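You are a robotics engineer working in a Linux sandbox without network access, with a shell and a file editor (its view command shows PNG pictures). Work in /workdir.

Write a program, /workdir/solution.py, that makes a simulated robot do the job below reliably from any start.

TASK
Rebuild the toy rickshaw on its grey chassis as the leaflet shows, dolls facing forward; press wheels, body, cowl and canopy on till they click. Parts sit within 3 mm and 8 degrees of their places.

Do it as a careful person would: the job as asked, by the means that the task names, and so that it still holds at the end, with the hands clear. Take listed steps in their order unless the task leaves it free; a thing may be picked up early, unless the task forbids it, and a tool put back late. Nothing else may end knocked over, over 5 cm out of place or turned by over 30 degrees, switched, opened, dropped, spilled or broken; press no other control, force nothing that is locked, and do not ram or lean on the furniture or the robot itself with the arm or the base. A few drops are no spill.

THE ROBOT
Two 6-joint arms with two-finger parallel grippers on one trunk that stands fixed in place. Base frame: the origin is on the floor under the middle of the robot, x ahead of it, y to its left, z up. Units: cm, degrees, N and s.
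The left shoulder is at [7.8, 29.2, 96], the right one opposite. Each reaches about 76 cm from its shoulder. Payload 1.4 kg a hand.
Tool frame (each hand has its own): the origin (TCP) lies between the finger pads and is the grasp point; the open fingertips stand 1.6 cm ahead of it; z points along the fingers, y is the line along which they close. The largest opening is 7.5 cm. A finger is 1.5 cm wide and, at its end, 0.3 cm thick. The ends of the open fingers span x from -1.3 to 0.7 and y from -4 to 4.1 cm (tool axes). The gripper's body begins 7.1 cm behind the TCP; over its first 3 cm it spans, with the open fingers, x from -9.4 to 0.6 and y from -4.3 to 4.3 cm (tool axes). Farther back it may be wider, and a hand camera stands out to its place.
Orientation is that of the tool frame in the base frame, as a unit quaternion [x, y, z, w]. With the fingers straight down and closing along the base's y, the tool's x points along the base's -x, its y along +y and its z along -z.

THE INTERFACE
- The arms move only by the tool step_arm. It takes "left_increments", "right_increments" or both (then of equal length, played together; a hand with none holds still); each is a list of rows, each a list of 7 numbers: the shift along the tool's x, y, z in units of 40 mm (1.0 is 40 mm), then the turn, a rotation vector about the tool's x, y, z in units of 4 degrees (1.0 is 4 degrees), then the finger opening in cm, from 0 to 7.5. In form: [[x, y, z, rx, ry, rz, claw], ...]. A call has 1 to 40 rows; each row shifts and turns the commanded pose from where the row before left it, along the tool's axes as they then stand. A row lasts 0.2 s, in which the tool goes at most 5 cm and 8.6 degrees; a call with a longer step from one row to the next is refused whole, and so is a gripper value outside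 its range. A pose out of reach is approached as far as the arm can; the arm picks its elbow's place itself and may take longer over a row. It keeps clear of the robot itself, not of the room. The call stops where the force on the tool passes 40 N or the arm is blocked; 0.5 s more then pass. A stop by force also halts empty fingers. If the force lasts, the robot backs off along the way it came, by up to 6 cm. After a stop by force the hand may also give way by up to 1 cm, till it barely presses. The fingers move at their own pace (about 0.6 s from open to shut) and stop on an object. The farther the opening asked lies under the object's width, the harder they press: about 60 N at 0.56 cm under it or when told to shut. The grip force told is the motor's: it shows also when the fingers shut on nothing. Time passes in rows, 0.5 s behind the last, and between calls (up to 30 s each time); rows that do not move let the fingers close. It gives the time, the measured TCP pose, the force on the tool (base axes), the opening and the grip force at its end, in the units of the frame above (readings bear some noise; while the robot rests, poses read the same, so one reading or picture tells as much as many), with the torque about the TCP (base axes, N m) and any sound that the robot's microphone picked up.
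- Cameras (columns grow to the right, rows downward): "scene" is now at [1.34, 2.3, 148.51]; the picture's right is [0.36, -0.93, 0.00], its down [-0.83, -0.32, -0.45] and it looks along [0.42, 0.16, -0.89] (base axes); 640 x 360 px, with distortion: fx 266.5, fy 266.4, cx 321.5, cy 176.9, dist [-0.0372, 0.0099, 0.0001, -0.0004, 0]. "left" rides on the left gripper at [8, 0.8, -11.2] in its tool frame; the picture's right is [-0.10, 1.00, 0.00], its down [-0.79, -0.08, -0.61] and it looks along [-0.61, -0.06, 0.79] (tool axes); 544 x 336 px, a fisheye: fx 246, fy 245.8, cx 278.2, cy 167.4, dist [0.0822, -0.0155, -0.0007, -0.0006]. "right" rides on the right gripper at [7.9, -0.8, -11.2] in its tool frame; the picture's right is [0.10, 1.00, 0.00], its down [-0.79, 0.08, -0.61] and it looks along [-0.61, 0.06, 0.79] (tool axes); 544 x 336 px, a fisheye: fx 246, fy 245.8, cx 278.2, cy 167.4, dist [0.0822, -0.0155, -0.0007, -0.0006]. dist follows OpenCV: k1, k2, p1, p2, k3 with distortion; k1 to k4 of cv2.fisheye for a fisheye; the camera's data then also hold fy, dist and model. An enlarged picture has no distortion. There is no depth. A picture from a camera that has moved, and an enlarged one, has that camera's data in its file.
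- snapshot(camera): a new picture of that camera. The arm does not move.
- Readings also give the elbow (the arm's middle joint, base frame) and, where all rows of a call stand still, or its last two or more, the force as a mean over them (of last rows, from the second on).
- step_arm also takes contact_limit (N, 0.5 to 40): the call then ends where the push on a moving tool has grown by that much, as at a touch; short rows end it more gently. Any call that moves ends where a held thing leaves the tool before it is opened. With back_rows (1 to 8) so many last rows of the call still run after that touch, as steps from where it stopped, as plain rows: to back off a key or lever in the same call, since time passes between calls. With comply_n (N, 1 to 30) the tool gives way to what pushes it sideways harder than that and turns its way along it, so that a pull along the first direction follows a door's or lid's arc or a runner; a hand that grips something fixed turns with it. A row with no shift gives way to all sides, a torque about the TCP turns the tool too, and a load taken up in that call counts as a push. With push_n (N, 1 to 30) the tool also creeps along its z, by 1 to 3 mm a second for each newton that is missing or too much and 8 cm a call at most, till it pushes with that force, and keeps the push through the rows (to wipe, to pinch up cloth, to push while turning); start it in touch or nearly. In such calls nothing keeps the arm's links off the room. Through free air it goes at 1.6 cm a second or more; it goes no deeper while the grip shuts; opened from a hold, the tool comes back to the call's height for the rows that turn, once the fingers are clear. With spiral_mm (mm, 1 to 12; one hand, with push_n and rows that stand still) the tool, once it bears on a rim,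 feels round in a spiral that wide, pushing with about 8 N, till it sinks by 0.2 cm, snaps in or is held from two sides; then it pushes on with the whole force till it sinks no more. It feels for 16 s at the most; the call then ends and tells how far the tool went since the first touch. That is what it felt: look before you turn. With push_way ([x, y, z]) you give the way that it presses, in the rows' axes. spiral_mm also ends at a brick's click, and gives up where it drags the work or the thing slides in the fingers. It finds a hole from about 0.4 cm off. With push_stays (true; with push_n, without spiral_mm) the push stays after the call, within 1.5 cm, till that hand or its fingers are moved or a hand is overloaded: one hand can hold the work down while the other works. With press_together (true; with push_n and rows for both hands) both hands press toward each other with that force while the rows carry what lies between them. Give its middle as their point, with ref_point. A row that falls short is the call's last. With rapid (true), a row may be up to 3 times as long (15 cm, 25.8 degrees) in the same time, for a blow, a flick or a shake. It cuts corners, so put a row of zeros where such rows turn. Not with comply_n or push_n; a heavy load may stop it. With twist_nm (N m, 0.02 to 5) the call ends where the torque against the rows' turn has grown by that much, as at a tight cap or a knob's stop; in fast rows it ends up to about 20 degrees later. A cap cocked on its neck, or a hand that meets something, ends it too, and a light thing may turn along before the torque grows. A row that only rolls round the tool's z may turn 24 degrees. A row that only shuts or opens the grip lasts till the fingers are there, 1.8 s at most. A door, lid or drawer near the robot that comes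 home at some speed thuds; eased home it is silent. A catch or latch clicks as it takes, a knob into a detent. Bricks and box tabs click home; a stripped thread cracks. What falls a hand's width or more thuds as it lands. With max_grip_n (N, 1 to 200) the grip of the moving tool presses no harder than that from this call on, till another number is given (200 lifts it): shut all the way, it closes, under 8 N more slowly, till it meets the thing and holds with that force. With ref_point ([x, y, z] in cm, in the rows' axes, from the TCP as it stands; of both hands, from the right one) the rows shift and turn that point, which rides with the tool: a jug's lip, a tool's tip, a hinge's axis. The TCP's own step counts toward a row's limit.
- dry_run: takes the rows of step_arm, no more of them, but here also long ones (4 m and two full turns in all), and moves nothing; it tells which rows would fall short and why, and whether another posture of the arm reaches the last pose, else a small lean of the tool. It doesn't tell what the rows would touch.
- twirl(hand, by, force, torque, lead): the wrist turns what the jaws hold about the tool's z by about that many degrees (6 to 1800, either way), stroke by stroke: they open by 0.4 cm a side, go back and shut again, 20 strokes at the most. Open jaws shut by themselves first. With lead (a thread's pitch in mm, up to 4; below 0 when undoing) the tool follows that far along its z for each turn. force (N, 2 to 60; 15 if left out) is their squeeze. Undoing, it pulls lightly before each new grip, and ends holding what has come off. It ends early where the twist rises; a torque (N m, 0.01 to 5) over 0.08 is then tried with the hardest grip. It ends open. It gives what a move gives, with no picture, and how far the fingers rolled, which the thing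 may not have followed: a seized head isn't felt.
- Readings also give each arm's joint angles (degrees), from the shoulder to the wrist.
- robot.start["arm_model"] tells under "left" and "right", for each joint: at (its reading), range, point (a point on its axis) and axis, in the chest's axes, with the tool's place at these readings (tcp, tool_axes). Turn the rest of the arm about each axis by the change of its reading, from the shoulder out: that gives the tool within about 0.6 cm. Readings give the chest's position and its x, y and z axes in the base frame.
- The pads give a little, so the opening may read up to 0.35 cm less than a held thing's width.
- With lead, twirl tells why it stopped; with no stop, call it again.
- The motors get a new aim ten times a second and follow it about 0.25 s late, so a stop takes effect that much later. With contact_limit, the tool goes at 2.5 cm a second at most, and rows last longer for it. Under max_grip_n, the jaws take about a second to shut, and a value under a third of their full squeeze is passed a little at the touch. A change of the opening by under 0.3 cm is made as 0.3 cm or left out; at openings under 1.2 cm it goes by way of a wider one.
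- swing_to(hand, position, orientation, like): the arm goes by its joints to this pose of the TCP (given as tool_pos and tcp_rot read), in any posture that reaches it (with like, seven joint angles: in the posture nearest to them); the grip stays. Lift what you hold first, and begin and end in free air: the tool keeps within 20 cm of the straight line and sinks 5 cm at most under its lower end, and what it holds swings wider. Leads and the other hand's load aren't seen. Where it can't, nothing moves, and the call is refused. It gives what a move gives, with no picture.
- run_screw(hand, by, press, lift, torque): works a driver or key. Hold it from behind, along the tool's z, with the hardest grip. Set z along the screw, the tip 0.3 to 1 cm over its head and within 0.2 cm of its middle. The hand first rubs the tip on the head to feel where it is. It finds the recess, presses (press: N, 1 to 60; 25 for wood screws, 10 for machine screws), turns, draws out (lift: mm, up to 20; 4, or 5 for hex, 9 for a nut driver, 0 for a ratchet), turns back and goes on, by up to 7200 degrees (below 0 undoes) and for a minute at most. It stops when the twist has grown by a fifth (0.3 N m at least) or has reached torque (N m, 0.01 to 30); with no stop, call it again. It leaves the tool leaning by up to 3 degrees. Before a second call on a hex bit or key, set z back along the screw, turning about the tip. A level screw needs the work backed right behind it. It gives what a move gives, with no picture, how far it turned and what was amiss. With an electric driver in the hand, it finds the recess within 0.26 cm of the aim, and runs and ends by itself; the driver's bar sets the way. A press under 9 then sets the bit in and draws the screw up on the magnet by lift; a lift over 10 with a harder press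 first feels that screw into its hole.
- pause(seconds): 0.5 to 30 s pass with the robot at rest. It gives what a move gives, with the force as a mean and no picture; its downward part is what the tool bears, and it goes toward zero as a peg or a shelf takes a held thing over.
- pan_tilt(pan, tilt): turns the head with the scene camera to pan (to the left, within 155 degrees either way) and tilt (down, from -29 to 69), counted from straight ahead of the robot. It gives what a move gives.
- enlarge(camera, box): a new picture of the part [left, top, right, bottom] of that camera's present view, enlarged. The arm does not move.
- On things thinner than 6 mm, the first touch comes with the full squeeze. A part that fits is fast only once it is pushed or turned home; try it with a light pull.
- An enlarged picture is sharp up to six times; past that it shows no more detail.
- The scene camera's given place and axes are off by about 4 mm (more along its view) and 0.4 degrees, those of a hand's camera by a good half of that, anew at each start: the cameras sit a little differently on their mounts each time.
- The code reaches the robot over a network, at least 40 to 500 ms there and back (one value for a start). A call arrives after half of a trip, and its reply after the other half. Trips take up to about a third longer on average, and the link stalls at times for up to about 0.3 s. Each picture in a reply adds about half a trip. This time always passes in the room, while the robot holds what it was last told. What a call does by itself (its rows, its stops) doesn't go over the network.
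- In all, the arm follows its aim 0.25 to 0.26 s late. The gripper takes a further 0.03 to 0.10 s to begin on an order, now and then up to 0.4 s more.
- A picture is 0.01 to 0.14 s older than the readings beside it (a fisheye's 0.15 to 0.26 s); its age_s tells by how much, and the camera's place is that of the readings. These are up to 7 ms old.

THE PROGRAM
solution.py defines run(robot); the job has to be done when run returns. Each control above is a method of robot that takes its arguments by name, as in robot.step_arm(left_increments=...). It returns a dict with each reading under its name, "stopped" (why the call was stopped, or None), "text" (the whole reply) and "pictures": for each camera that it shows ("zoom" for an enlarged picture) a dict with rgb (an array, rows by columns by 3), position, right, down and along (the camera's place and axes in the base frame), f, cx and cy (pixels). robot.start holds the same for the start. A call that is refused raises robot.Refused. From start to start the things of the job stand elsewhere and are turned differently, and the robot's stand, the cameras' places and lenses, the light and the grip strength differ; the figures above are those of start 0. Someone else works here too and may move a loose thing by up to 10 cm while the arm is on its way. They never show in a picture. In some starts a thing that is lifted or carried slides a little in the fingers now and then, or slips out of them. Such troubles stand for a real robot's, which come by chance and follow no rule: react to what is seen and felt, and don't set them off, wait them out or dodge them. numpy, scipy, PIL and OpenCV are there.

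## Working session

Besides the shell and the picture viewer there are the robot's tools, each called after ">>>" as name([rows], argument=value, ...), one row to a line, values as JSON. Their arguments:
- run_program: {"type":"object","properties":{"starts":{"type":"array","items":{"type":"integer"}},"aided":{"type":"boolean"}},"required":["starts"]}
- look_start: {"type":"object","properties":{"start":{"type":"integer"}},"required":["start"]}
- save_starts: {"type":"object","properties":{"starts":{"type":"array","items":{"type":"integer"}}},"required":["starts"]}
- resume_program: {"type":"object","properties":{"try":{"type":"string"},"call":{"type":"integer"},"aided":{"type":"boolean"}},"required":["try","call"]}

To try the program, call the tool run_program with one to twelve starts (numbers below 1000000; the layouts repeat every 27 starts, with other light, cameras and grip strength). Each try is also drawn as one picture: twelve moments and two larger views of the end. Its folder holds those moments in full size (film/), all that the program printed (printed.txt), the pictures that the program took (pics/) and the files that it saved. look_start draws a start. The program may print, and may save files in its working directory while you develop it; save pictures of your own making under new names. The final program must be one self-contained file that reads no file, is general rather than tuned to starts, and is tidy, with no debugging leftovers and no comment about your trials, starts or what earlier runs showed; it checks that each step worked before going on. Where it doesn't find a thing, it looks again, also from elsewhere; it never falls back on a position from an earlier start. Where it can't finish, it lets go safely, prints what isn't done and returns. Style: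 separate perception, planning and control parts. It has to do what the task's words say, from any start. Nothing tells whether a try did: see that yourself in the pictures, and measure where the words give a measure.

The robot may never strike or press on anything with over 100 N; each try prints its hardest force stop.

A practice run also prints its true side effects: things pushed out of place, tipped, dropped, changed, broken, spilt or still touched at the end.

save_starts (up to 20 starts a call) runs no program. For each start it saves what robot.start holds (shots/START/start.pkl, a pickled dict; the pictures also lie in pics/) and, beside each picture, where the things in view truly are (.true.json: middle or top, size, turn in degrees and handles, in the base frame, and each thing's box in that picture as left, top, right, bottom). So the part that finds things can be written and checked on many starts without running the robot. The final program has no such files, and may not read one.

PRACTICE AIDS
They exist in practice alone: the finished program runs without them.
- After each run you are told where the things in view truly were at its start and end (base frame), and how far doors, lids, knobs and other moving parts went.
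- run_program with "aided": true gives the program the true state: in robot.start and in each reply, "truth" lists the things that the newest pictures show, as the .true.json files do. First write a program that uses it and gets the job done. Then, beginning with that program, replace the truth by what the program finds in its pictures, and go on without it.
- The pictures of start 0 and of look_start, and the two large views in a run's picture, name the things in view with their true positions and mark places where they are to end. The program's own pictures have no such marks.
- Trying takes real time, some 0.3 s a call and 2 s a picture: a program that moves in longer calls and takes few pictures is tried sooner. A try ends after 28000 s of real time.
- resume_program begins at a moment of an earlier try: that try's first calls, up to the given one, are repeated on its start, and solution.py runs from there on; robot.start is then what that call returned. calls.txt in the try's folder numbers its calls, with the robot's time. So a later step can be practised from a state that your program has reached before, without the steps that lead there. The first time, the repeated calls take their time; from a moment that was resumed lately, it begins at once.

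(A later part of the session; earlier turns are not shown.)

```bash
cd /workdir; ls; wc -l src/*.py; cat solution.py; cat exp/harness.py
```

```text
exp
old
pics
runs
shots
solution.py
src
start0
   170 src/belief.py
   109 src/eyes.py
   117 src/geo.py
   332 src/job.py
    75 src/kin.py
   141 src/parts.py
   526 src/plan.py
   242 src/rig.py
   282 src/scout.py
   184 src/shapes.py
   248 src/spot.py
   523 src/steps.py
   287 src/vision.py
  3236 total
import sys; sys.path.insert(0,'/workdir/exp')
import harness
def run(robot):
    harness.main(robot, cap=1400)
"""dev only: logging, checkpoints and truth-based stand-ins around the job"""
import sys,pickle,os,time,re,traceback
os.environ['OMP_NUM_THREADS']='1'; os.environ['OPENBLAS_NUM_THREADS']='1'
sys.path.insert(0,'/workdir/src'); sys.path.insert(0,'/workdir/exp')
import job as J, eyes as E, steps as S, rig as R
from job import *
from fake import inform,layout,NAMES,true_pose
np.set_printoptions(precision=2,suppress=True,linewidth=200)
F={}; NOW={'cap':1e9}
def say(*a):
    if 'log' not in F: F['log']=open('log.txt','a')
    print(*a,file=F['log'],flush=True)
def tw(t): x=pose_twist(t); return np.r_[x[:3],np.degrees(x[3:])]
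def start_no(): return int(re.search(r'start(\d+)',os.getcwd())[1])
def N(): return NOW['robot'].n
class Enough(BaseException): pass
class Counting:
    def __init__(s,robot,n=0): s.r=robot; s.start=robot.start; s.n=n; s.Refused=robot.Refused; s.truth=None; NOW['robot']=s
    def __getattr__(s,k):
        if k.startswith('__'): raise AttributeError(k)
        def f(**a):
            if s.n>=NOW['cap']: raise Enough()
            r=recorded(s.n+1,k) if s.n<NOW.get('upto',0) else getattr(s.r,k)(**a); s.n+=1; s.last=r
            if r.get('pictures'):
                s.truth=r.get('truth'); seen=NOW.setdefault('seen',{})
                for t in s.truth or []:
                    for key in [q for q in seen if q[0]==t['name'] and ('wheel' not in q[0] or norm(np.subtract(q[1],t['centre']))<2)]: del seen[key]
                    seen[t['name'],tuple(t['centre'])]=t
            with open('raw.pkl','ab') as g: pickle.dump((s.n,k,a,{x:v for x,v in r.items() if x not in('pictures','truth','arm_model')}),g)
            if 'out of reach' in r.get('text',''): say('   SHORT',s.n,r['text'][r['text'].index('out of reach'):][:200].split('\n')[0])
            if r.get('stopped'): say('   STOP',s.n,r['stopped'][:150])
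            if any(not np.any(v) for q,v in r.items() if 'allow a turn' in q): say('   SHORT',s.n,'cramped')
            if k=='pause': say('   PAUSE',s.n)
            if r.get('heard'): say('   SOUND',s.n,r['heard'])
            return r
        return f
def recorded(n,k):
    import json,glob,cv2
    R=NOW['raws']; assert R[n][0]==k,(n,k,R[n][0]); r=dict(R[n][2])
    if k in('enlarge','snapshot'):
        order=[q for q in sorted(R) if R[q][0] in('enlarge','snapshot')]
        f=[f for f in sorted(glob.glob(NOW['from']+'/pics/*.png'),key=lambda f:int(f.split('/')[-1].split('_')[0])) if not f.split('/')[-1].startswith('000')]
        f=f[len(f)-len(order):][order.index(n)]; d=json.load(open(f[:-3]+'json')); d['rgb']=cv2.imread(f)[...,::-1].copy()
        r['pictures']={'zoom' if k=='enlarge' else R[n][1]['camera']:d}
    return r
def truth_of(th):
    T=[t for t in NOW['robot'].truth or [] if NAMES.get(t['name'])==th.name]
    return min(T,key=lambda t:norm(t['centre']-th.middle)) if T else None
def name_of(rig,th): return getattr(th,'name',None) or 'tool_'+[h.side for h in rig.hands if h.tool is th][0]
def wrapm(cls,k,before=None,after=None):
    g=getattr(cls,k)
    def f(self,*a,**kw):
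        if before: before(self,*a,**kw)
        r=g(self,*a,**kw)
        if after: after(self,r,*a,**kw)
        return r
    setattr(cls,k,f)
HOMES=dict(seat=(8.89,0,2.8),bench=(1.9,0,4.12),handlebar=(11.11,0,4.35),driver=(8.89,0,5.23),passenger=(2.28,0,5.44),canopy=(6.33,0,7.1),suitcase=(4.58,0,10.31))
def true_offsets():
    T={NAMES.get(t['name']):t for t in NOW['robot'].truth or []}; c=T.get('chassis')
    if not c or c['tilt']>10: return ''
    M=inv(true_pose(c,CHASSIS)); out=[]
    for n,home in HOMES.items():
        if n in T:
            e=apply(M,np.array(T[n]['centre']))-home; y=wrap(T[n]['yaw']-c['yaw'],360/PARTS[n].alike)
            if norm(e)<8: out.append(n[:3]+(f' {e.round(1)}' if norm(e)>.19 else '')+f' y{y:.0f}'+(f" t{T[n]['tilt']:.0f}" if T[n]['tilt']>1 else ''))
    return ' '.join(out)
def note(rig,hand,things,pic):
    v=inv(hand.camera.pose)
    d=dict(n=pic.n,side=hand.side,camera=hand.camera.pose,things=[rig.scenery.index(t) for t in things if t in rig.scenery],placed=[(name_of(rig,t),v@t.pose) for t in rig.scenery],widths={h.side:h.width for h in rig.hands},merged=[(t.name,l) for t,l in NOW['job'].pieces.items()],truth=NOW['robot'].truth,guess=NOW.pop('guess',None))
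    with open('views.pkl','ab') as f: pickle.dump(d,f)
def instrument():
    fit0=Eyes.fit
    def fit(self,*a,**k): r=fit0(self,*a,**k); NOW.setdefault('fits',[]).append(r); return r
    Eyes.fit=fit
    take0=Eyes.take_in
    def take_in(self,picture,hand,th,*a,**k):
        NOW['fits']=[]; m=pose(th.shape.middle); before=inv(hand.camera.pose)@th.pose@m
        NOW.setdefault('guess',{})[name_of(self.rig,th)]=(before@inv(m),self.rig.belief.doubt(hand.camera,th))
        r=take0(self,picture,hand,th,*a,**k); fs=NOW['fits']
        say(f'    see {N()} {hand.side[0]} {name_of(self.rig,th)}','' if r else 'hidden' if r is None else 'MISSED','ag',*[f'{f.agreement:.2f}' for f in fs],f'ext {fs[0].extent:.0f} sur {fs[0].surprise:.1f}' if fs else '',tw(inv(before)@inv(hand.camera.pose)@th.pose@m))
        return r
    Eyes.take_in=take_in
    for k in('take','put','hand_over'):
        wrapm(Worker,k,before=lambda s,th,st,k=k:say(' ',k,N(),th.name,st.hand.side,'w',round(st.width,2),'at',apply(st.grasp,(0,0,1.52)),'z',st.grasp[:3,2],'x',st.grasp[:3,0],'' if st.place is None else st.place[:3,3]))
    wrapm(Hand,'grip',after=lambda h,r,w,**k:say('    grip',N(),h.side,round(w,2),'->',h.width,h.rig.reply[h.side+'_gripper_force'],h.force))
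    wrapm(Worker,'view',after=lambda s,r,h,*a,**k:say('    view',N(),h.side,r,h.camera.pose[:3,3]))
    wrapm(Hand,'creep',after=lambda h,r,goal,*a,**k:r or say('    BLOCKED',N(),h.side,tw(inv(goal)@h.tool.pose),h.force))
    def pushing(s,h,g,seat,*a): NOW['push']=(h,g,seat,h.force); say('    push',N(),h.load and h.load.name,'off',tw(inv(seat.pose)@h.tool.pose@inv(g)))
    wrapm(Worker,'push_home',before=pushing,after=lambda s,r,th,seat,*a:(NOW.pop('push'),say('    pushed',N(),r)))
    def drove(rig,r,*a,**k):
        if 'push' in NOW:
            h,g,seat,f0=NOW['push']
            say('      ',N(),tw(inv(seat.pose)@h.tool.pose@inv(g)),'F',(h.force-f0)@seat.pose[:3,:3])
    wrapm(Rig,'drive',after=drove)
    wrapm(Job,'merge',before=lambda s,th,seat:s.merged.append((th.name,seat.local)))
    def settled(s,th,seat):
        a,b=truth_of(th),truth_of(s.chassis); say('  SEATED',N(),th.name,'seen',tw(inv(seat.pose)@th.pose),'truth',a and (a['centre'],a['yaw'],a['tilt']),b and (b['centre'],b['yaw'],b['tilt']),
          'rel',apply(inv(true_pose(b,CHASSIS)),true_pose(a,th.shape)[:3,3]) if a and b and b['tilt']<3 else '')
    wrapm(Job,'merge',before=settled)
    cs=Job.check_seat
    def check_seats(s,*ths,**k):
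        try: return cs(s,*ths,**k)
        finally:
            say('  SEATS',N(),*[f"{n[:3]} {'LOST ' if not p.found else ''}{s.seat_of(n).offset(p)[0]:.2f}/{s.seat_of(n).offset(p)[1]:.0f}" for n,p in s.parts.items() if n!='chassis' and p in s.rig.things and isinstance(p.parent,Thing)],'TRUE',true_offsets())
    Job.check_seat=check_seats
    v0=Eyes.verify
    def verify(s,views,th,play):
        NOW['fits']=[]; log=NOW['vfits']=[]; r=v0(s,views,th,play); say('    verify',N(),th.name,'MISSED' if r is False else r,*[f'{f.agreement:.2f}/{f.extent:.0f}' for f in log[:2*len(views)]]); return r
    Eyes.verify=verify
    wrapm(Eyes,'fit',after=lambda s,r,*a,**k:NOW.setdefault('vfits',[]).append(r))
    wrapm(Eyes,'take_in',before=lambda *a:len(NOW.get('vfits',[]))>50 and NOW['vfits'].clear(),after=lambda s,r,pic,hand,th:note(s.rig,hand,[th],pic))
    wrapm(Eyes,'find_moved',after=lambda s,r,v,th,*a:say('    MOVED',N(),th.name,r,tw(inv(NOW['job'].chassis.pose)@th.pose@pose(th.shape.middle)),true_offsets()))
    wrapm(Eyes,'rate',after=lambda s,r,*a:say('    rate',N(),r))
    wrapm(Worker,'look_at_seat',after=lambda s,r,h,th,seat:th.name=='handlebar' and not th.holder and say('    BAR',N(),r,round(seat.spin(th),1),'tip',apply(inv(seat.pose)@h.tool.pose,FINGERTIP),true_offsets()))
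    wrapm(Worker,'look_at_seat',after=lambda s,r,h,th,seat:th.name=='canopy' and say('    CANOPY',N(),tw(inv(seat.pose)@th.pose),true_offsets()))
    for k in('let_down','get_free','make_way'): wrapm(Worker,k,before=lambda s,x,*a,k=k:say('   ',k,N(),getattr(x,'side',None) or x.name))
    hp=Hand.picture
    def picture(h,*a): r=hp(h,*a); r.n=N(); return r
    Hand.picture=picture
    def attempt(s,label,*a): save(s,label.replace(' ','_'))
    wrapm(Job,'attempt',before=attempt)
    import scout as C
    wrapm(C.Finder,'__init__',after=lambda s,r,eyes,hand,p:(say('  LOOK',N(),hand.side,p,'cpu',round(time.process_time())),NOW.update(finder=s,look=(N(),NOW['robot'].truth))))
    wrapm(C.Finder,'go_through',after=lambda s,r:say('   lost',*[t.name for t in s.rig.things if not t.found],'level',round(s.rig.level,2)) or keep(s))
    def keep(s):
        v=inv(s.hand.camera.pose)
        with open('looks.pkl','ab') as f: pickle.dump(dict(n=NOW['look'][0],truth=NOW['look'][1],camera=s.hand.camera.pose,table=v@s.rig.table.pose,placed=[(name_of(s.rig,t),v@t.pose) for t in s.rig.scenery]),f)
    wrapm(C.Finder,'enter',after=lambda s,r,th,*a:say('    FOUND',N(),th.name,th.middle,'z',th.pose[:3,2]))
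    wrapm(C.Finder,'recognise',before=lambda s,th,*a:NOW.update(sought=th.name))
    wrapm(C.Overview,'traces',after=lambda s,r,sh,*a:say('    trace','tray' if sh is TRAY else 'leaflet',*[f'{m:.2f}' for m,_ in r]))
    import spot as P
    bf=P.best_fit
    def best_fit(*a): r=bf(*a); NOW['proofs'].append(r); return r
    P.best_fit=best_fit
    wrapm(C.Overview,'proof',before=lambda *a:NOW.update(proofs=[]),after=lambda s,r,pic,sh,g,*a:say('    proof',N(),NOW['sought'],('OK' if r.sure else 'UNSURE') if r else 'no',*[f'{100*m:.0f}/{100*f.agreement:.0f}' for (m,_),f in zip(g,NOW['proofs'])],f"ext {NOW['proofs'][0].extent/sh.reach:.1f}",hit(g[0][1],sh,pic)))
    def hit(t,sh,pic):
        p=apply(NOW['finder'].hand.camera.pose@t,sh.middle)
        return 'TRUE' if any(NAMES.get(x['name'])==NOW['sought'] and norm(p-x['centre'])<3.5 for x in NOW.get('seen',{}).values()) else p.round()
    wrapm(C.Scout,'search',after=lambda s,r,*a:compare(s.rig))
    wrapm(C.Scout,'face',after=lambda s,r,*a:compare(s.rig))
    bd=C.bounds
    def bounds(rig,points,brinks): say('  BRINKS',*[f'{apply(b,(0,10-b[1,3],0))[0]:.1f}/{heading(b[:3,0]):.1f}' for b in brinks]); return bd(rig,points,brinks)
    C.bounds=bounds
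    J.print=lambda *a:say('PRINT',N(),*a)
def compare(rig):
    pairs=[]
    for th in rig.things:
        T=[t for t in NOW.get('seen',{}).values() if NAMES.get(t['name'])==th.name or th.name in('tray','leaflet') and th.name in t['name']]
        if th.found and T and not th.holder: pairs.append((th,min(T,key=lambda t:norm(t['centre']-th.middle))))
    good=[(apply(th.pose,PARTS.get(th.name,th.shape).middle),np.array(t['centre'])) for th,t in pairs if th.shape.pinches]
    if len(good)<3: return
    a,b=np.array(good).transpose(1,0,2); w=np.ones(len(a))
    for _ in range(8):
        ca,cb=np.average(a,0,w),np.average(b,0,w); ang=np.angle(np.sum(w*((b-cb)@[1,1j,0])*np.conj((a-ca)@[1,1j,0])),deg=True); M=pose(cb)@turn('z',ang)@pose(-ca); w=1/(.1+norm(apply(M,a)-b))**2
    out=[]
    for th,t in pairs:
        P=M@th.pose; e=apply(P,PARTS.get(th.name,th.shape).middle)-t['centre']; y=wrap(heading(P[:3,0])-t['yaw']-90*(th.name=='leaflet'),360/(th.shape.alike or 360000)); tl=angle_to(P[:3,2],UP)-t['tilt']
        if t['tilt']>60: y=0
        if th.name=='leaflet': e[2]=0
        if norm(e)>.45 or abs(y)>2.5 or abs(tl)>2: out.append(f'{th.name} {e.round(1)} y{y:.0f} t{tl:.0f};')
    say('  COMPARE',N(),'map',(cb-ca).round(1),round(ang,1),*out,'LOST',*[t.name for t in rig.things if not t.found])
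def survey_only(robot):
    import cv2; cv2.setNumThreads(1)
    instrument(); job=NOW['job']=Job(Counting(robot)); job.merged=[]
    try:
        job.look_around(); save(job,'surveyed')
        for n in('driver','passenger'): job.scout.face(job.parts[n])
    except Exception: say(traceback.format_exc())
    say('END',N(),job.rig.reply['clock'],round(time.process_time()))
def save(job,tag):
    r=job.rig.robot; job.rig.robot=None; job.n=r.n; reply=job.rig.reply; job.rig.reply={k:v for k,v in reply.items() if k!='pictures'}
    pickle.dump(job,open(f'state_{r.n}.pkl','wb')); job.rig.robot=r; job.rig.reply=reply; say('CHECKPOINT',tag,'call',r.n,'clock',reply['clock'],'cpu',round(time.process_time()))
def shape_of(name,merged=()):
    sh={**PARTS,'wheel':WHEEL,'white':TRAY,'cream':TRAY,'tray':TRAY,'leaflet':LEAFLET,'block':BLOCK}[name]
    if name=='chassis':
        for n,local in merged: sh=sh.joined(shape_of(n),local)
    return sh
def restore(robot,path):
    job=pickle.load(open(path,'rb')); job.rig.robot=Counting(robot,job.n); NOW['job']=job
    job.rig.__dict__.setdefault('cramps',0)
    for h in job.rig.hands: h.tool.__dict__.setdefault('lag',0.)
    job.rig.__dict__.setdefault('pops',0)
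    if 'pieces' not in job.__dict__:
        W=[w for w in job.wheels if w not in job.rig.things]; job.pieces={(W.pop() if n=='wheel' else job.parts[n]):l for n,l in job.merged}
    job.seated=job.seated if isinstance(job.seated,dict) else dict.fromkeys(job.seated,False)
    job.merged=[(t.name,l) for t,l in job.pieces.items()]
    for t in [*job.rig.things,*job.pieces]: t.shape=shape_of(t.name,job.merged)
    return job
def cheat():
    def survey(self):
        inform(NOW['job'],layout(start_no()%27))
    def find(self,th):
        rig=self.rig; W=NOW['job'].worker
        for h in sorted(rig.hands,key=lambda h:h.load is not None):
            W.view(h,th.middle*[1,1,0]+rig.level*UP,lambda s:3*(1+s[:,2]),(30,36)); h.picture(); t=truth_of(th)
            if t:
                say('  CHEAT find',t); th.place(rig.table,inv(rig.table.pose)@true_pose(t,PARTS.get(th.name,WHEEL)),spread(.3,4)); th.found=True; return
        raise Trouble('not found')
    Scout.survey,Scout.find=survey,find
def main(robot,aided=False,state=None,cap=900,upto=0):
    NOW['cap']=cap
    if upto: NOW.update(upto=upto,raws=raws(os.path.dirname(state))); NOW['from']=os.path.dirname(state)
    import cv2; cv2.setNumThreads(1)
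    instrument()
    if aided: cheat()
    if state: job=restore(robot,state)
    else: job=NOW['job']=Job(Counting(robot)); job.merged=[]
    try: job.run()
    except Enough: say('PRINT',N(),'ENOUGH')
    except Exception: say(traceback.format_exc()); raise
    say('END',N(),job.rig.reply['clock'],round(time.process_time()))
def raws(run):
    out={}
    with open(run+'/raw.pkl','rb') as f:
        while True:
            try: n,k,a,r=pickle.load(f); out[n]=(k,a,r)
            except EOFError: return out
```

```bash
cd /workdir; cat src/geo.py src/kin.py src/shapes.py
```

```text
import numpy as np
from scipy.spatial.transform import Rotation

SKEW = np.array([np.cross(np.eye(3), axis) for axis in np.eye(3)]).reshape(3, 9)
UP = np.array([0.0, 0.0, 1.0])


def norm(v):
    return np.linalg.norm(v, axis=-1)


def unit(v):
    v = np.asarray(v, float)
    return v / (norm(v)[..., None] + 1e-12)


def direction(axis):
    return np.eye(3)["xyz".index(axis)] if isinstance(axis, str) else unit(axis)


def skew(v):
    return (v @ SKEW).reshape(*np.shape(v), 3)


def rot(vector):
    """The rotation matrix of a rotation vector in radians. Like most helpers here, it also takes stacks."""
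    vector = np.asarray(vector, float)
    angle = norm(vector)[..., None, None] + 1e-12
    k = skew(vector) / angle
    return np.eye(3) + np.sin(angle) * k + (1 - np.cos(angle)) * k @ k


def rotvec(matrix):
    return Rotation.from_matrix(matrix[:3, :3]).as_rotvec()


def pose(position=(0, 0, 0), axes=np.eye(3)):
    t = np.zeros((*np.broadcast_shapes(np.shape(position)[:-1], np.shape(axes)[:-2]), 4, 4))
    t[..., :3, :3], t[..., :3, 3], t[..., 3, 3] = axes, position, 1
    return t


def shift(x=0.0, y=0.0, z=0.0):
    return pose((x, y, z))


def turn(axis, degrees):
    return pose(axes=rot(direction(axis) * np.radians(degrees)[..., None]))


def inv(t):
    return pose(-np.einsum("...ji,...j->...i", t[..., :3, :3], t[..., :3, 3]), t[..., :3, :3].swapaxes(-1, -2))


def apply(t, points):
    points = np.asarray(points, float)
    return points @ t[..., :3, :3].swapaxes(-1, -2) + (t[..., :3, 3] if points.ndim == 1 else t[..., None, :3, 3])


def angle_to(a, b):
    """The angle in degrees between two directions."""
    return np.degrees(np.arccos(np.clip(np.sum(unit(a) * unit(b), -1), -1, 1)))


def angle_between(a, b):
    """The angle in degrees between the orientations of two poses."""
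    return np.degrees(np.arccos(np.clip((np.sum(a[..., :3, :3] * b[..., :3, :3], (-1, -2)) - 1) / 2, -1, 1)))


def apart(a, b):
    """How far two poses of a tool are apart, in cm at its fingers' ends."""
    return norm((a - b)[..., :3, 3]) + angle_between(a, b) / 40


def blend(a, b, s):
    return pose(a[:3, 3] + s * (b[:3, 3] - a[:3, 3]), a[:3, :3] @ rot(s * rotvec(inv(a) @ b)))


def frame_along(z, y):
    """Axes with this z, and with y as near to the given direction as can be."""
    z = unit(z)
    x = unit(np.cross(y, z))
    return np.stack([x, np.cross(z, x), np.broadcast_to(z, x.shape)], -1)


def heading(v):
    return np.degrees(np.arctan2(v[..., 1], v[..., 0]))


def wrap(degrees, period=360.0):
    return (degrees + period / 2) % period - period / 2


def orthonormal(matrix):
    u, _, v = np.linalg.svd(matrix)
    return u @ v


def adjoint(t):
    matrix = np.zeros((6, 6))
    matrix[:3, :3] = matrix[3:, 3:] = t[:3, :3]
    matrix[:3, 3:] = skew(t[:3, 3]) @ t[:3, :3]
    return matrix


def twist_pose(twist):
    return pose(twist[:3], rot(twist[3:]))


def pose_twist(t):
    return np.r_[t[:3, 3], rotvec(t)]


def spread(cm, degrees, at=None):
    """The covariance of a pose with these standard deviations along and about its axes, or those of frame `at`."""
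    covariance = np.diag(np.r_[np.broadcast_to(cm, 3), np.radians(np.broadcast_to(degrees, 3))] ** 2)
    return covariance if at is None else adjoint(at) @ covariance @ adjoint(at).T
import numpy as np
from geo import *

JOINTS = [0, 1, 3, 4, 5, 6]
MOST_BEND = 133  # an elbow that is bent farther brings the hand against the arm


class Chain:
    """The kinematics of one arm, as its motors read it. Joint angles are in degrees; stacks are welcome."""

    def __init__(self, start, side):
        model = start["arm_model"][side]
        chest = pose(start["chest position"], orthonormal(np.array(start["chest axes"]).T))
        self.home = np.array(model["at"])[JOINTS]
        self.limits = np.array(model["range"])[JOINTS]
        self.limits[2, 1] = min(self.limits[2, 1], MOST_BEND)
        self.points = apply(chest, np.array(model["point"])[JOINTS])
        self.axes = unit(np.array(model["axis"])[JOINTS] @ chest[:3, :3].T)
        self.tool = chest @ pose(model["tcp"], orthonormal(np.array(model["tool_axes"]).T))
        self.base = self.points[0]
        wrist = self.points[5] + self.axes[5] * (self.axes[5] @ (self.points[4] - self.points[5]))
        self.wrist_in_tool = apply(inv(self.tool), wrist)
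        self.outward = unit((wrist - self.base) * [1, 1, 0])
        self.sideways = np.cross(UP, self.outward)
        plane = [(p - self.base) @ self.outward + 1j * p[2] for p in (*self.points[1:4], wrist)]
        self.shoulder, self.links = plane[0], np.diff(plane)
        self.signs = np.sign([self.axes[0][2], *(-self.axes[1:4] @ self.sideways)])

    def forward(self, q):
        """The tool's pose, and a point on each joint's axis and its direction."""
        turns = rot(self.axes * np.radians(q - self.home)[..., None])
        steps = pose(self.points - np.einsum("...kij,kj->...ki", turns, self.points), turns)
        for joint in range(1, 6):
            steps[..., joint, :, :] = steps[..., joint - 1, :, :] @ steps[..., joint, :, :]
        points, axes = (np.einsum("...kij,kj->...ki", steps[..., :3, :3], v) for v in (self.points, self.axes))
        return steps[..., 5, :, :] @ self.tool, points + steps[..., :3, 3], axes

    def pose(self, q):
        return self.forward(q)[0]

    def inverse(self, target):
        """The elbow-up joint angles of a pose, whatever the joints' ranges; out of reach, the arm is straight."""
        wrist = apply(target, self.wrist_in_tool) - self.base * [1, 1, 0]
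        swing = np.radians(heading(wrist) - heading(self.outward))
        axes = rot(-swing[..., None] * UP) @ target[..., :3, :3]
        last = np.exp(1j * np.arctan2(axes[..., 2, 2], axes[..., 2] @ self.outward))
        upper, fore, hand = np.abs(self.links)
        span = norm(wrist[..., :2]) + 1j * wrist[..., 2] - last * hand - self.shoulder
        length = np.clip(abs(span), abs(upper - fore) + 0.01, upper + fore - 0.01)
        span *= length / abs(span)
        elbow = span / length * upper * np.exp(1j * np.arccos((upper ** 2 + length ** 2 - fore ** 2) / (2 * upper * length)))
        pitches = np.angle(np.stack([elbow, span - elbow, last], -1) / self.links)
        turns = [swing, *np.moveaxis(np.diff(pitches, prepend=0), -1, 0)]
        turns = [angle * sign for angle, sign in zip(turns, self.signs)]
        axes = rot(self.sideways * pitches[..., 2:]) @ axes
        for joint, column in ((4, 2), (5, 0)):
            first, now = self.tool[:3, column], axes[..., column]
            turns.append(np.arctan2(now @ np.cross(self.axes[joint], first), now @ first))
            axes = rot(-self.axes[joint] * turns[-1][..., None]) @ axes
        middle = self.limits.mean(1)
        return middle + wrap(self.home + np.degrees(np.stack(turns, -1)) - middle)

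    def leeway(self, q):
        """How many degrees the nearest joint is from its end. A nearly straight elbow counts as an end, and so does
        a wrist that is nearly locked."""
        bend = np.degrees(np.angle(self.links[0] / self.links[1])) - self.signs[2] * (q[..., 2] - self.home[2])
        ends = np.minimum(q - self.limits[:, 0], self.limits[:, 1] - q) - [0, 0, 0, 0, 12, 0]
        return np.minimum(ends.min(-1), (bend * abs(bend) - 16 ** 2) / 75)

    def weight_torques(self, q):
        """Roughly what the arm's own weight puts on each joint, in N m."""
        t, points, axes = self.forward(q)
        places = [points[1], points[1:3].mean(0), points[2:4].mean(0), points[4], points[5], apply(t, (-4, 0, -10))]
        levers = np.triu(np.tile([0, 14, 10, 4.5, 4, 7.5], (6, 1)))[..., None] * (places - points[:, None])
        return np.sum(np.cross(UP, levers.sum(1)) * axes, 1) / 100
import functools
import numpy as np
from scipy.spatial import ConvexHull
from geo import *

COLOURS = dict(
    table=(195, 190, 180), clear=(195, 190, 180), paper=(200, 195, 180), grey=(120, 118, 118), black=(32, 32, 32),
    finger=(38, 38, 38), hole=(10, 10, 10),
    steel=(120, 120, 120), lead=(75, 73, 73), red=(150, 35, 32), brown=(88, 48, 28), orange=(205, 110, 25),
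    blue=(42, 65, 135), strap=(175, 170, 165), green=(40, 80, 40), pink=(140, 65, 80), skin=(140, 90, 55),
    hair=(38, 32, 28), yellow=(170, 130, 15), lamp=(150, 145, 125), wood=(140, 105, 60), hub=(105, 105, 105))


class Solid:
    """A convex piece of one colour: the hull of some points, swollen by a rounding radius."""

    def __init__(self, points, colour, radius=0.0, trust=1.0):
        self.points, self.colour, self.radius, self.trust = np.asarray(points, float), colour, radius, trust

    def moved(self, t):
        return Solid(apply(t, self.points), self.colour, self.radius, self.trust)


def box(x, y, z, colour, radius=0.0, trust=1.0):
    spans = [(-s, s) if np.isscalar(s) else sorted(s) for s in (x, y, z)]
    x, y, z = [(low + radius, high - radius) for low, high in spans]
    return Solid([(a, b, c) for a in x for b in y for c in z], colour, radius, trust)


def slab(outline, y, colour, radius=0.0, trust=1.0):
    """An outline in the x-z plane, drawn out along y."""
    return Solid([(a, b, c) for a, c in outline for b in ((-y, y) if np.isscalar(y) else y)], colour, radius, trust)


def lathe(profile, colour, at=(0, 0, 0), axis="z", sides=20, trust=1.0):
    """A profile of (radius, height) pairs, turned about an axis."""
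    angles = np.arange(sides) * 2 * np.pi / sides
    swell = 1 + (1 - np.cos(np.pi / sides)) * 0.6
    points = np.array([(r * swell * np.cos(a), r * swell * np.sin(a), h) for r, h in profile for a in angles])
    order = dict(x=[2, 0, 1], y=[1, 2, 0], z=[0, 1, 2])[axis]
    return Solid(points[:, order] + at, colour, trust=trust)


def mirrored(*solids):
    return [*solids, *(s.moved(np.diag([1.0, -1, 1, 1])) for s in solids)]


def drawn(sign, *strokes):
    """Bright (1) or dark (-1) lines between pairs of ends, as points along them and their directions."""
    parts = [np.linspace(a, b, int(norm(np.subtract(b, a)) / 1.5)) for a, b in strokes]
    return sign, np.float32(np.vstack(parts)), np.float32(np.vstack([unit(np.gradient(part, axis=0)) for part in parts]))


class Shape:
    """Solids made ready for sight tests (face planes) and for fitting (points along the edges).
    `alike` tells in how many ways it can be turned about z with no change to be seen (0: in any way);
    `pinches` are (middle, axis, width, cost) of the places where two fingers can hold it;
    a pale thing is known by its thin `lines`, and by its `prints`: for some colours, the points that have it."""

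    def __init__(self, solids, pinches=(), alike=1, round_=False, spacing=0.2, lines=None, prints=()):
        self.solids, self.pinches, self.alike, self.round = solids, pinches, alike, round_
        self.lines, self.prints = lines, prints
        self.hulls = [ConvexHull(solid.points) for solid in solids]
        planes, starts, rows = [], [], []
        for index, (solid, hull) in enumerate(zip(solids, self.hulls)):
            faces = hull.equations
            if solid.radius > 0.05:
                bevels = (faces[:, None] + faces[hull.neighbors]).reshape(-1, 4)
                faces = np.vstack([faces, bevels / norm(bevels[:, :3])[:, None]])
            faces = faces[np.unique(faces.round(4), axis=0, return_index=True)[1]]
            starts.append(sum(map(len, planes)))
            planes.append(faces - [0, 0, 0, solid.radius])
            if solid.trust > 0:
                rows += [(*row, index) for row in self._edge_points(hull, spacing)]
        self.planes, self.starts = np.vstack(planes).astype(np.float32), np.array(starts)
        rows = np.array(rows).reshape(-1, 14)
        self.point, self.tangent, self.face_a, self.face_b = (rows[:, i:i + 3] for i in (0, 3, 6, 9))
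        self.length, self.owner = rows[:, 12], rows[:, 13].astype(int)
        self.radius = np.array([s.radius for s in solids])[self.owner]
        self.trust = np.array([s.trust for s in solids])[self.owner]
        self.sharp = (np.sum(self.face_a * self.face_b, 1) < 0.65) & (self.radius < 0.04)
        self.colours = np.array([COLOURS[s.colour] for s in solids], float)
        self.unseen = np.array([s.colour == "clear" for s in solids])
        for out, along in ((self.face_a, self.face_b), (self.face_b, self.face_a)):
            beyond = self._heights(self.point + 0.06 * out - 0.03 * along)
            same = np.all(self.colours[:, None] == self.colours[self.owner], 2)
            self.sharp &= ~np.any((beyond < 0) & same, 0)
        corners = np.vstack([s.points + s.radius * way for s in solids for way in (*np.eye(3), *-np.eye(3))])
        self.corners = corners[ConvexHull(corners).vertices]
        self.low, self.high = corners.min(0), corners.max(0)
        self.middle, self.reach = (self.low + self.high) / 2, norm(self.high - self.low) / 2

    @staticmethod
    def _edge_points(hull, spacing):
        for face, neighbours in enumerate(hull.neighbors):
            for corner, other in enumerate(neighbours):
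                a, b = hull.equations[face, :3], hull.equations[other, :3]
                if other < face or a @ b > 0.9999:
                    continue
                start, end = hull.points[np.delete(hull.simplices[face], corner)]
                length = norm(end - start)
                count = max(1, int(round(length / spacing)))
                for s in (np.arange(count) + 0.5) / count:
                    yield (*(start + s * (end - start)), *((end - start) / length), *a, *b, length / count)

    def joined(self, other, t):
        return Shape([*self.solids, *(solid.moved(t) for solid in other.solids)], self.pinches)

    def nearest_alike(self, t, other):
        """Of the poses in which the shape looks as it does in `t`, the one that is nearest to another."""
        poses = t @ turn("z", np.arange(0, 360, 360 / (self.alike or 360)))
        return poses[angle_between(poses, other).argmin()]

    def turn_between(self, t, other):
        """By how many degrees two poses differ, but for turns that change little to be seen."""
        return angle_to(t[:3, 2], other[:3, 2]) if self.round else angle_between(self.nearest_alike(t, other), other)

    def cast(self, origin, rays):
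        """Distance along each unit ray to the first solid that it meets (inf if none), and that solid."""
        depth, solid = np.full(len(rays), np.inf), np.zeros(len(rays), int)
        to_middle = self.middle - origin
        along = rays @ to_middle
        near = np.flatnonzero(to_middle @ to_middle - along ** 2 < self.reach ** 2)
        if len(near):
            height = (self.planes[:, :3] @ origin + self.planes[:, 3]).astype(np.float32)[:, None]
            slope = self.planes[:, :3] @ rays[near].T.astype(np.float32)
            slope[slope == 0] = 1e-9
            crossing = -height / slope
            enter = np.maximum.reduceat(np.where(slope < 0, crossing, 0), self.starts)
            leave = np.minimum.reduceat(np.where(slope > 0, crossing, np.inf), self.starts)
            enter[(enter >= leave) | (enter <= 0) | self.unseen[:, None]] = np.inf
            solid[near] = enter.argmin(0)
            depth[near] = enter.min(0)
        return depth, solid

    def _heights(self, points):
        return np.maximum.reduceat(self.planes[:, :3] @ points.T.astype(np.float32) + self.planes[:, 3:], self.starts)

    def gap(self, t, spheres, most=2.0):
        """For each set of spheres (x, y, z, radius), at least how far it is from the shape at pose `t`."""
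        points, radii = (spheres[..., :3] - t[:3, 3]) @ t[:3, :3], spheres[..., 3]
        gaps = norm(np.maximum(np.abs(points - self.middle) - (self.high - self.middle), 0)) - radii
        near = gaps < most
        if near.any():
            exact = self._heights(points[near]).min(0) - radii[near]
            gaps[near] = np.where(gaps[near] > -radii[near], np.maximum(gaps[near], exact), exact)
        return np.minimum(gaps.min(-1), most)

    def skin(self):
        """Some points of the surface, as spheres."""
        points = np.vstack([self.point[::1 + len(self.point) // 110], self.corners[::1 + len(self.corners) // 40]])
        return np.column_stack([points, np.zeros(len(points))])

    def main_colours(self):
        """The colours that cover much of it, the chief one first."""
        colours, kinds = np.unique(self.colours, axis=0, return_inverse=True)
        areas = np.bincount(kinds.ravel(), [hull.area for hull in self.hulls])
        return np.array([colours[n] for n in np.argsort(-areas) if areas[n] > 0.2 * areas.max() and colours[n].min() < 150])

    def balance(self):
        """The centre of its weight."""
        return np.average([s.points.mean(0) for s in self.solids], 0, [hull.volume for hull in self.hulls])

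    def steadiness(self, down):
        """By how many degrees it can be tipped, lying with this direction down, before it falls."""
        points = (self.corners - self.balance) @ frame_along(down, (0.1, 1, 0.2))
        height = points[:, 2].max()
        feet = points[points[:, 2] > height - 0.04, :2]
        return np.degrees(np.arctan2(-ConvexHull(feet, qhull_options="QJ").equations[:, 2].max(), height)) if len(feet) > 2 else 0.0

    def rests(self):
        """The poses in which it can lie over the origin on the plane z = 0, each with its steadiness."""
        downs = [-UP, UP, (1, 0, 0), (-1, 0, 0)] if self.round else [-UP, UP, *ConvexHull(self.corners).equations[:, :3]]
        found = []
        for steadiness, down in sorted(((self.steadiness(down), down) for down in map(unit, downs)), key=lambda e: -e[0]):
            lying = self.round and down[2] == 0
            if (steadiness > 2.5 or lying) and all(angle_to(down, -t[2, :3]) > 12 for t, _ in found):
                t = pose(axes=frame_along(-down, (0, 1, 0) if abs(down[1]) < 0.8 else UP).T)
                found.append((shift(*-apply(t, self.middle)[:2], (self.corners @ down).max()) @ t, max(steadiness, 8 * lying)))
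        return found
```

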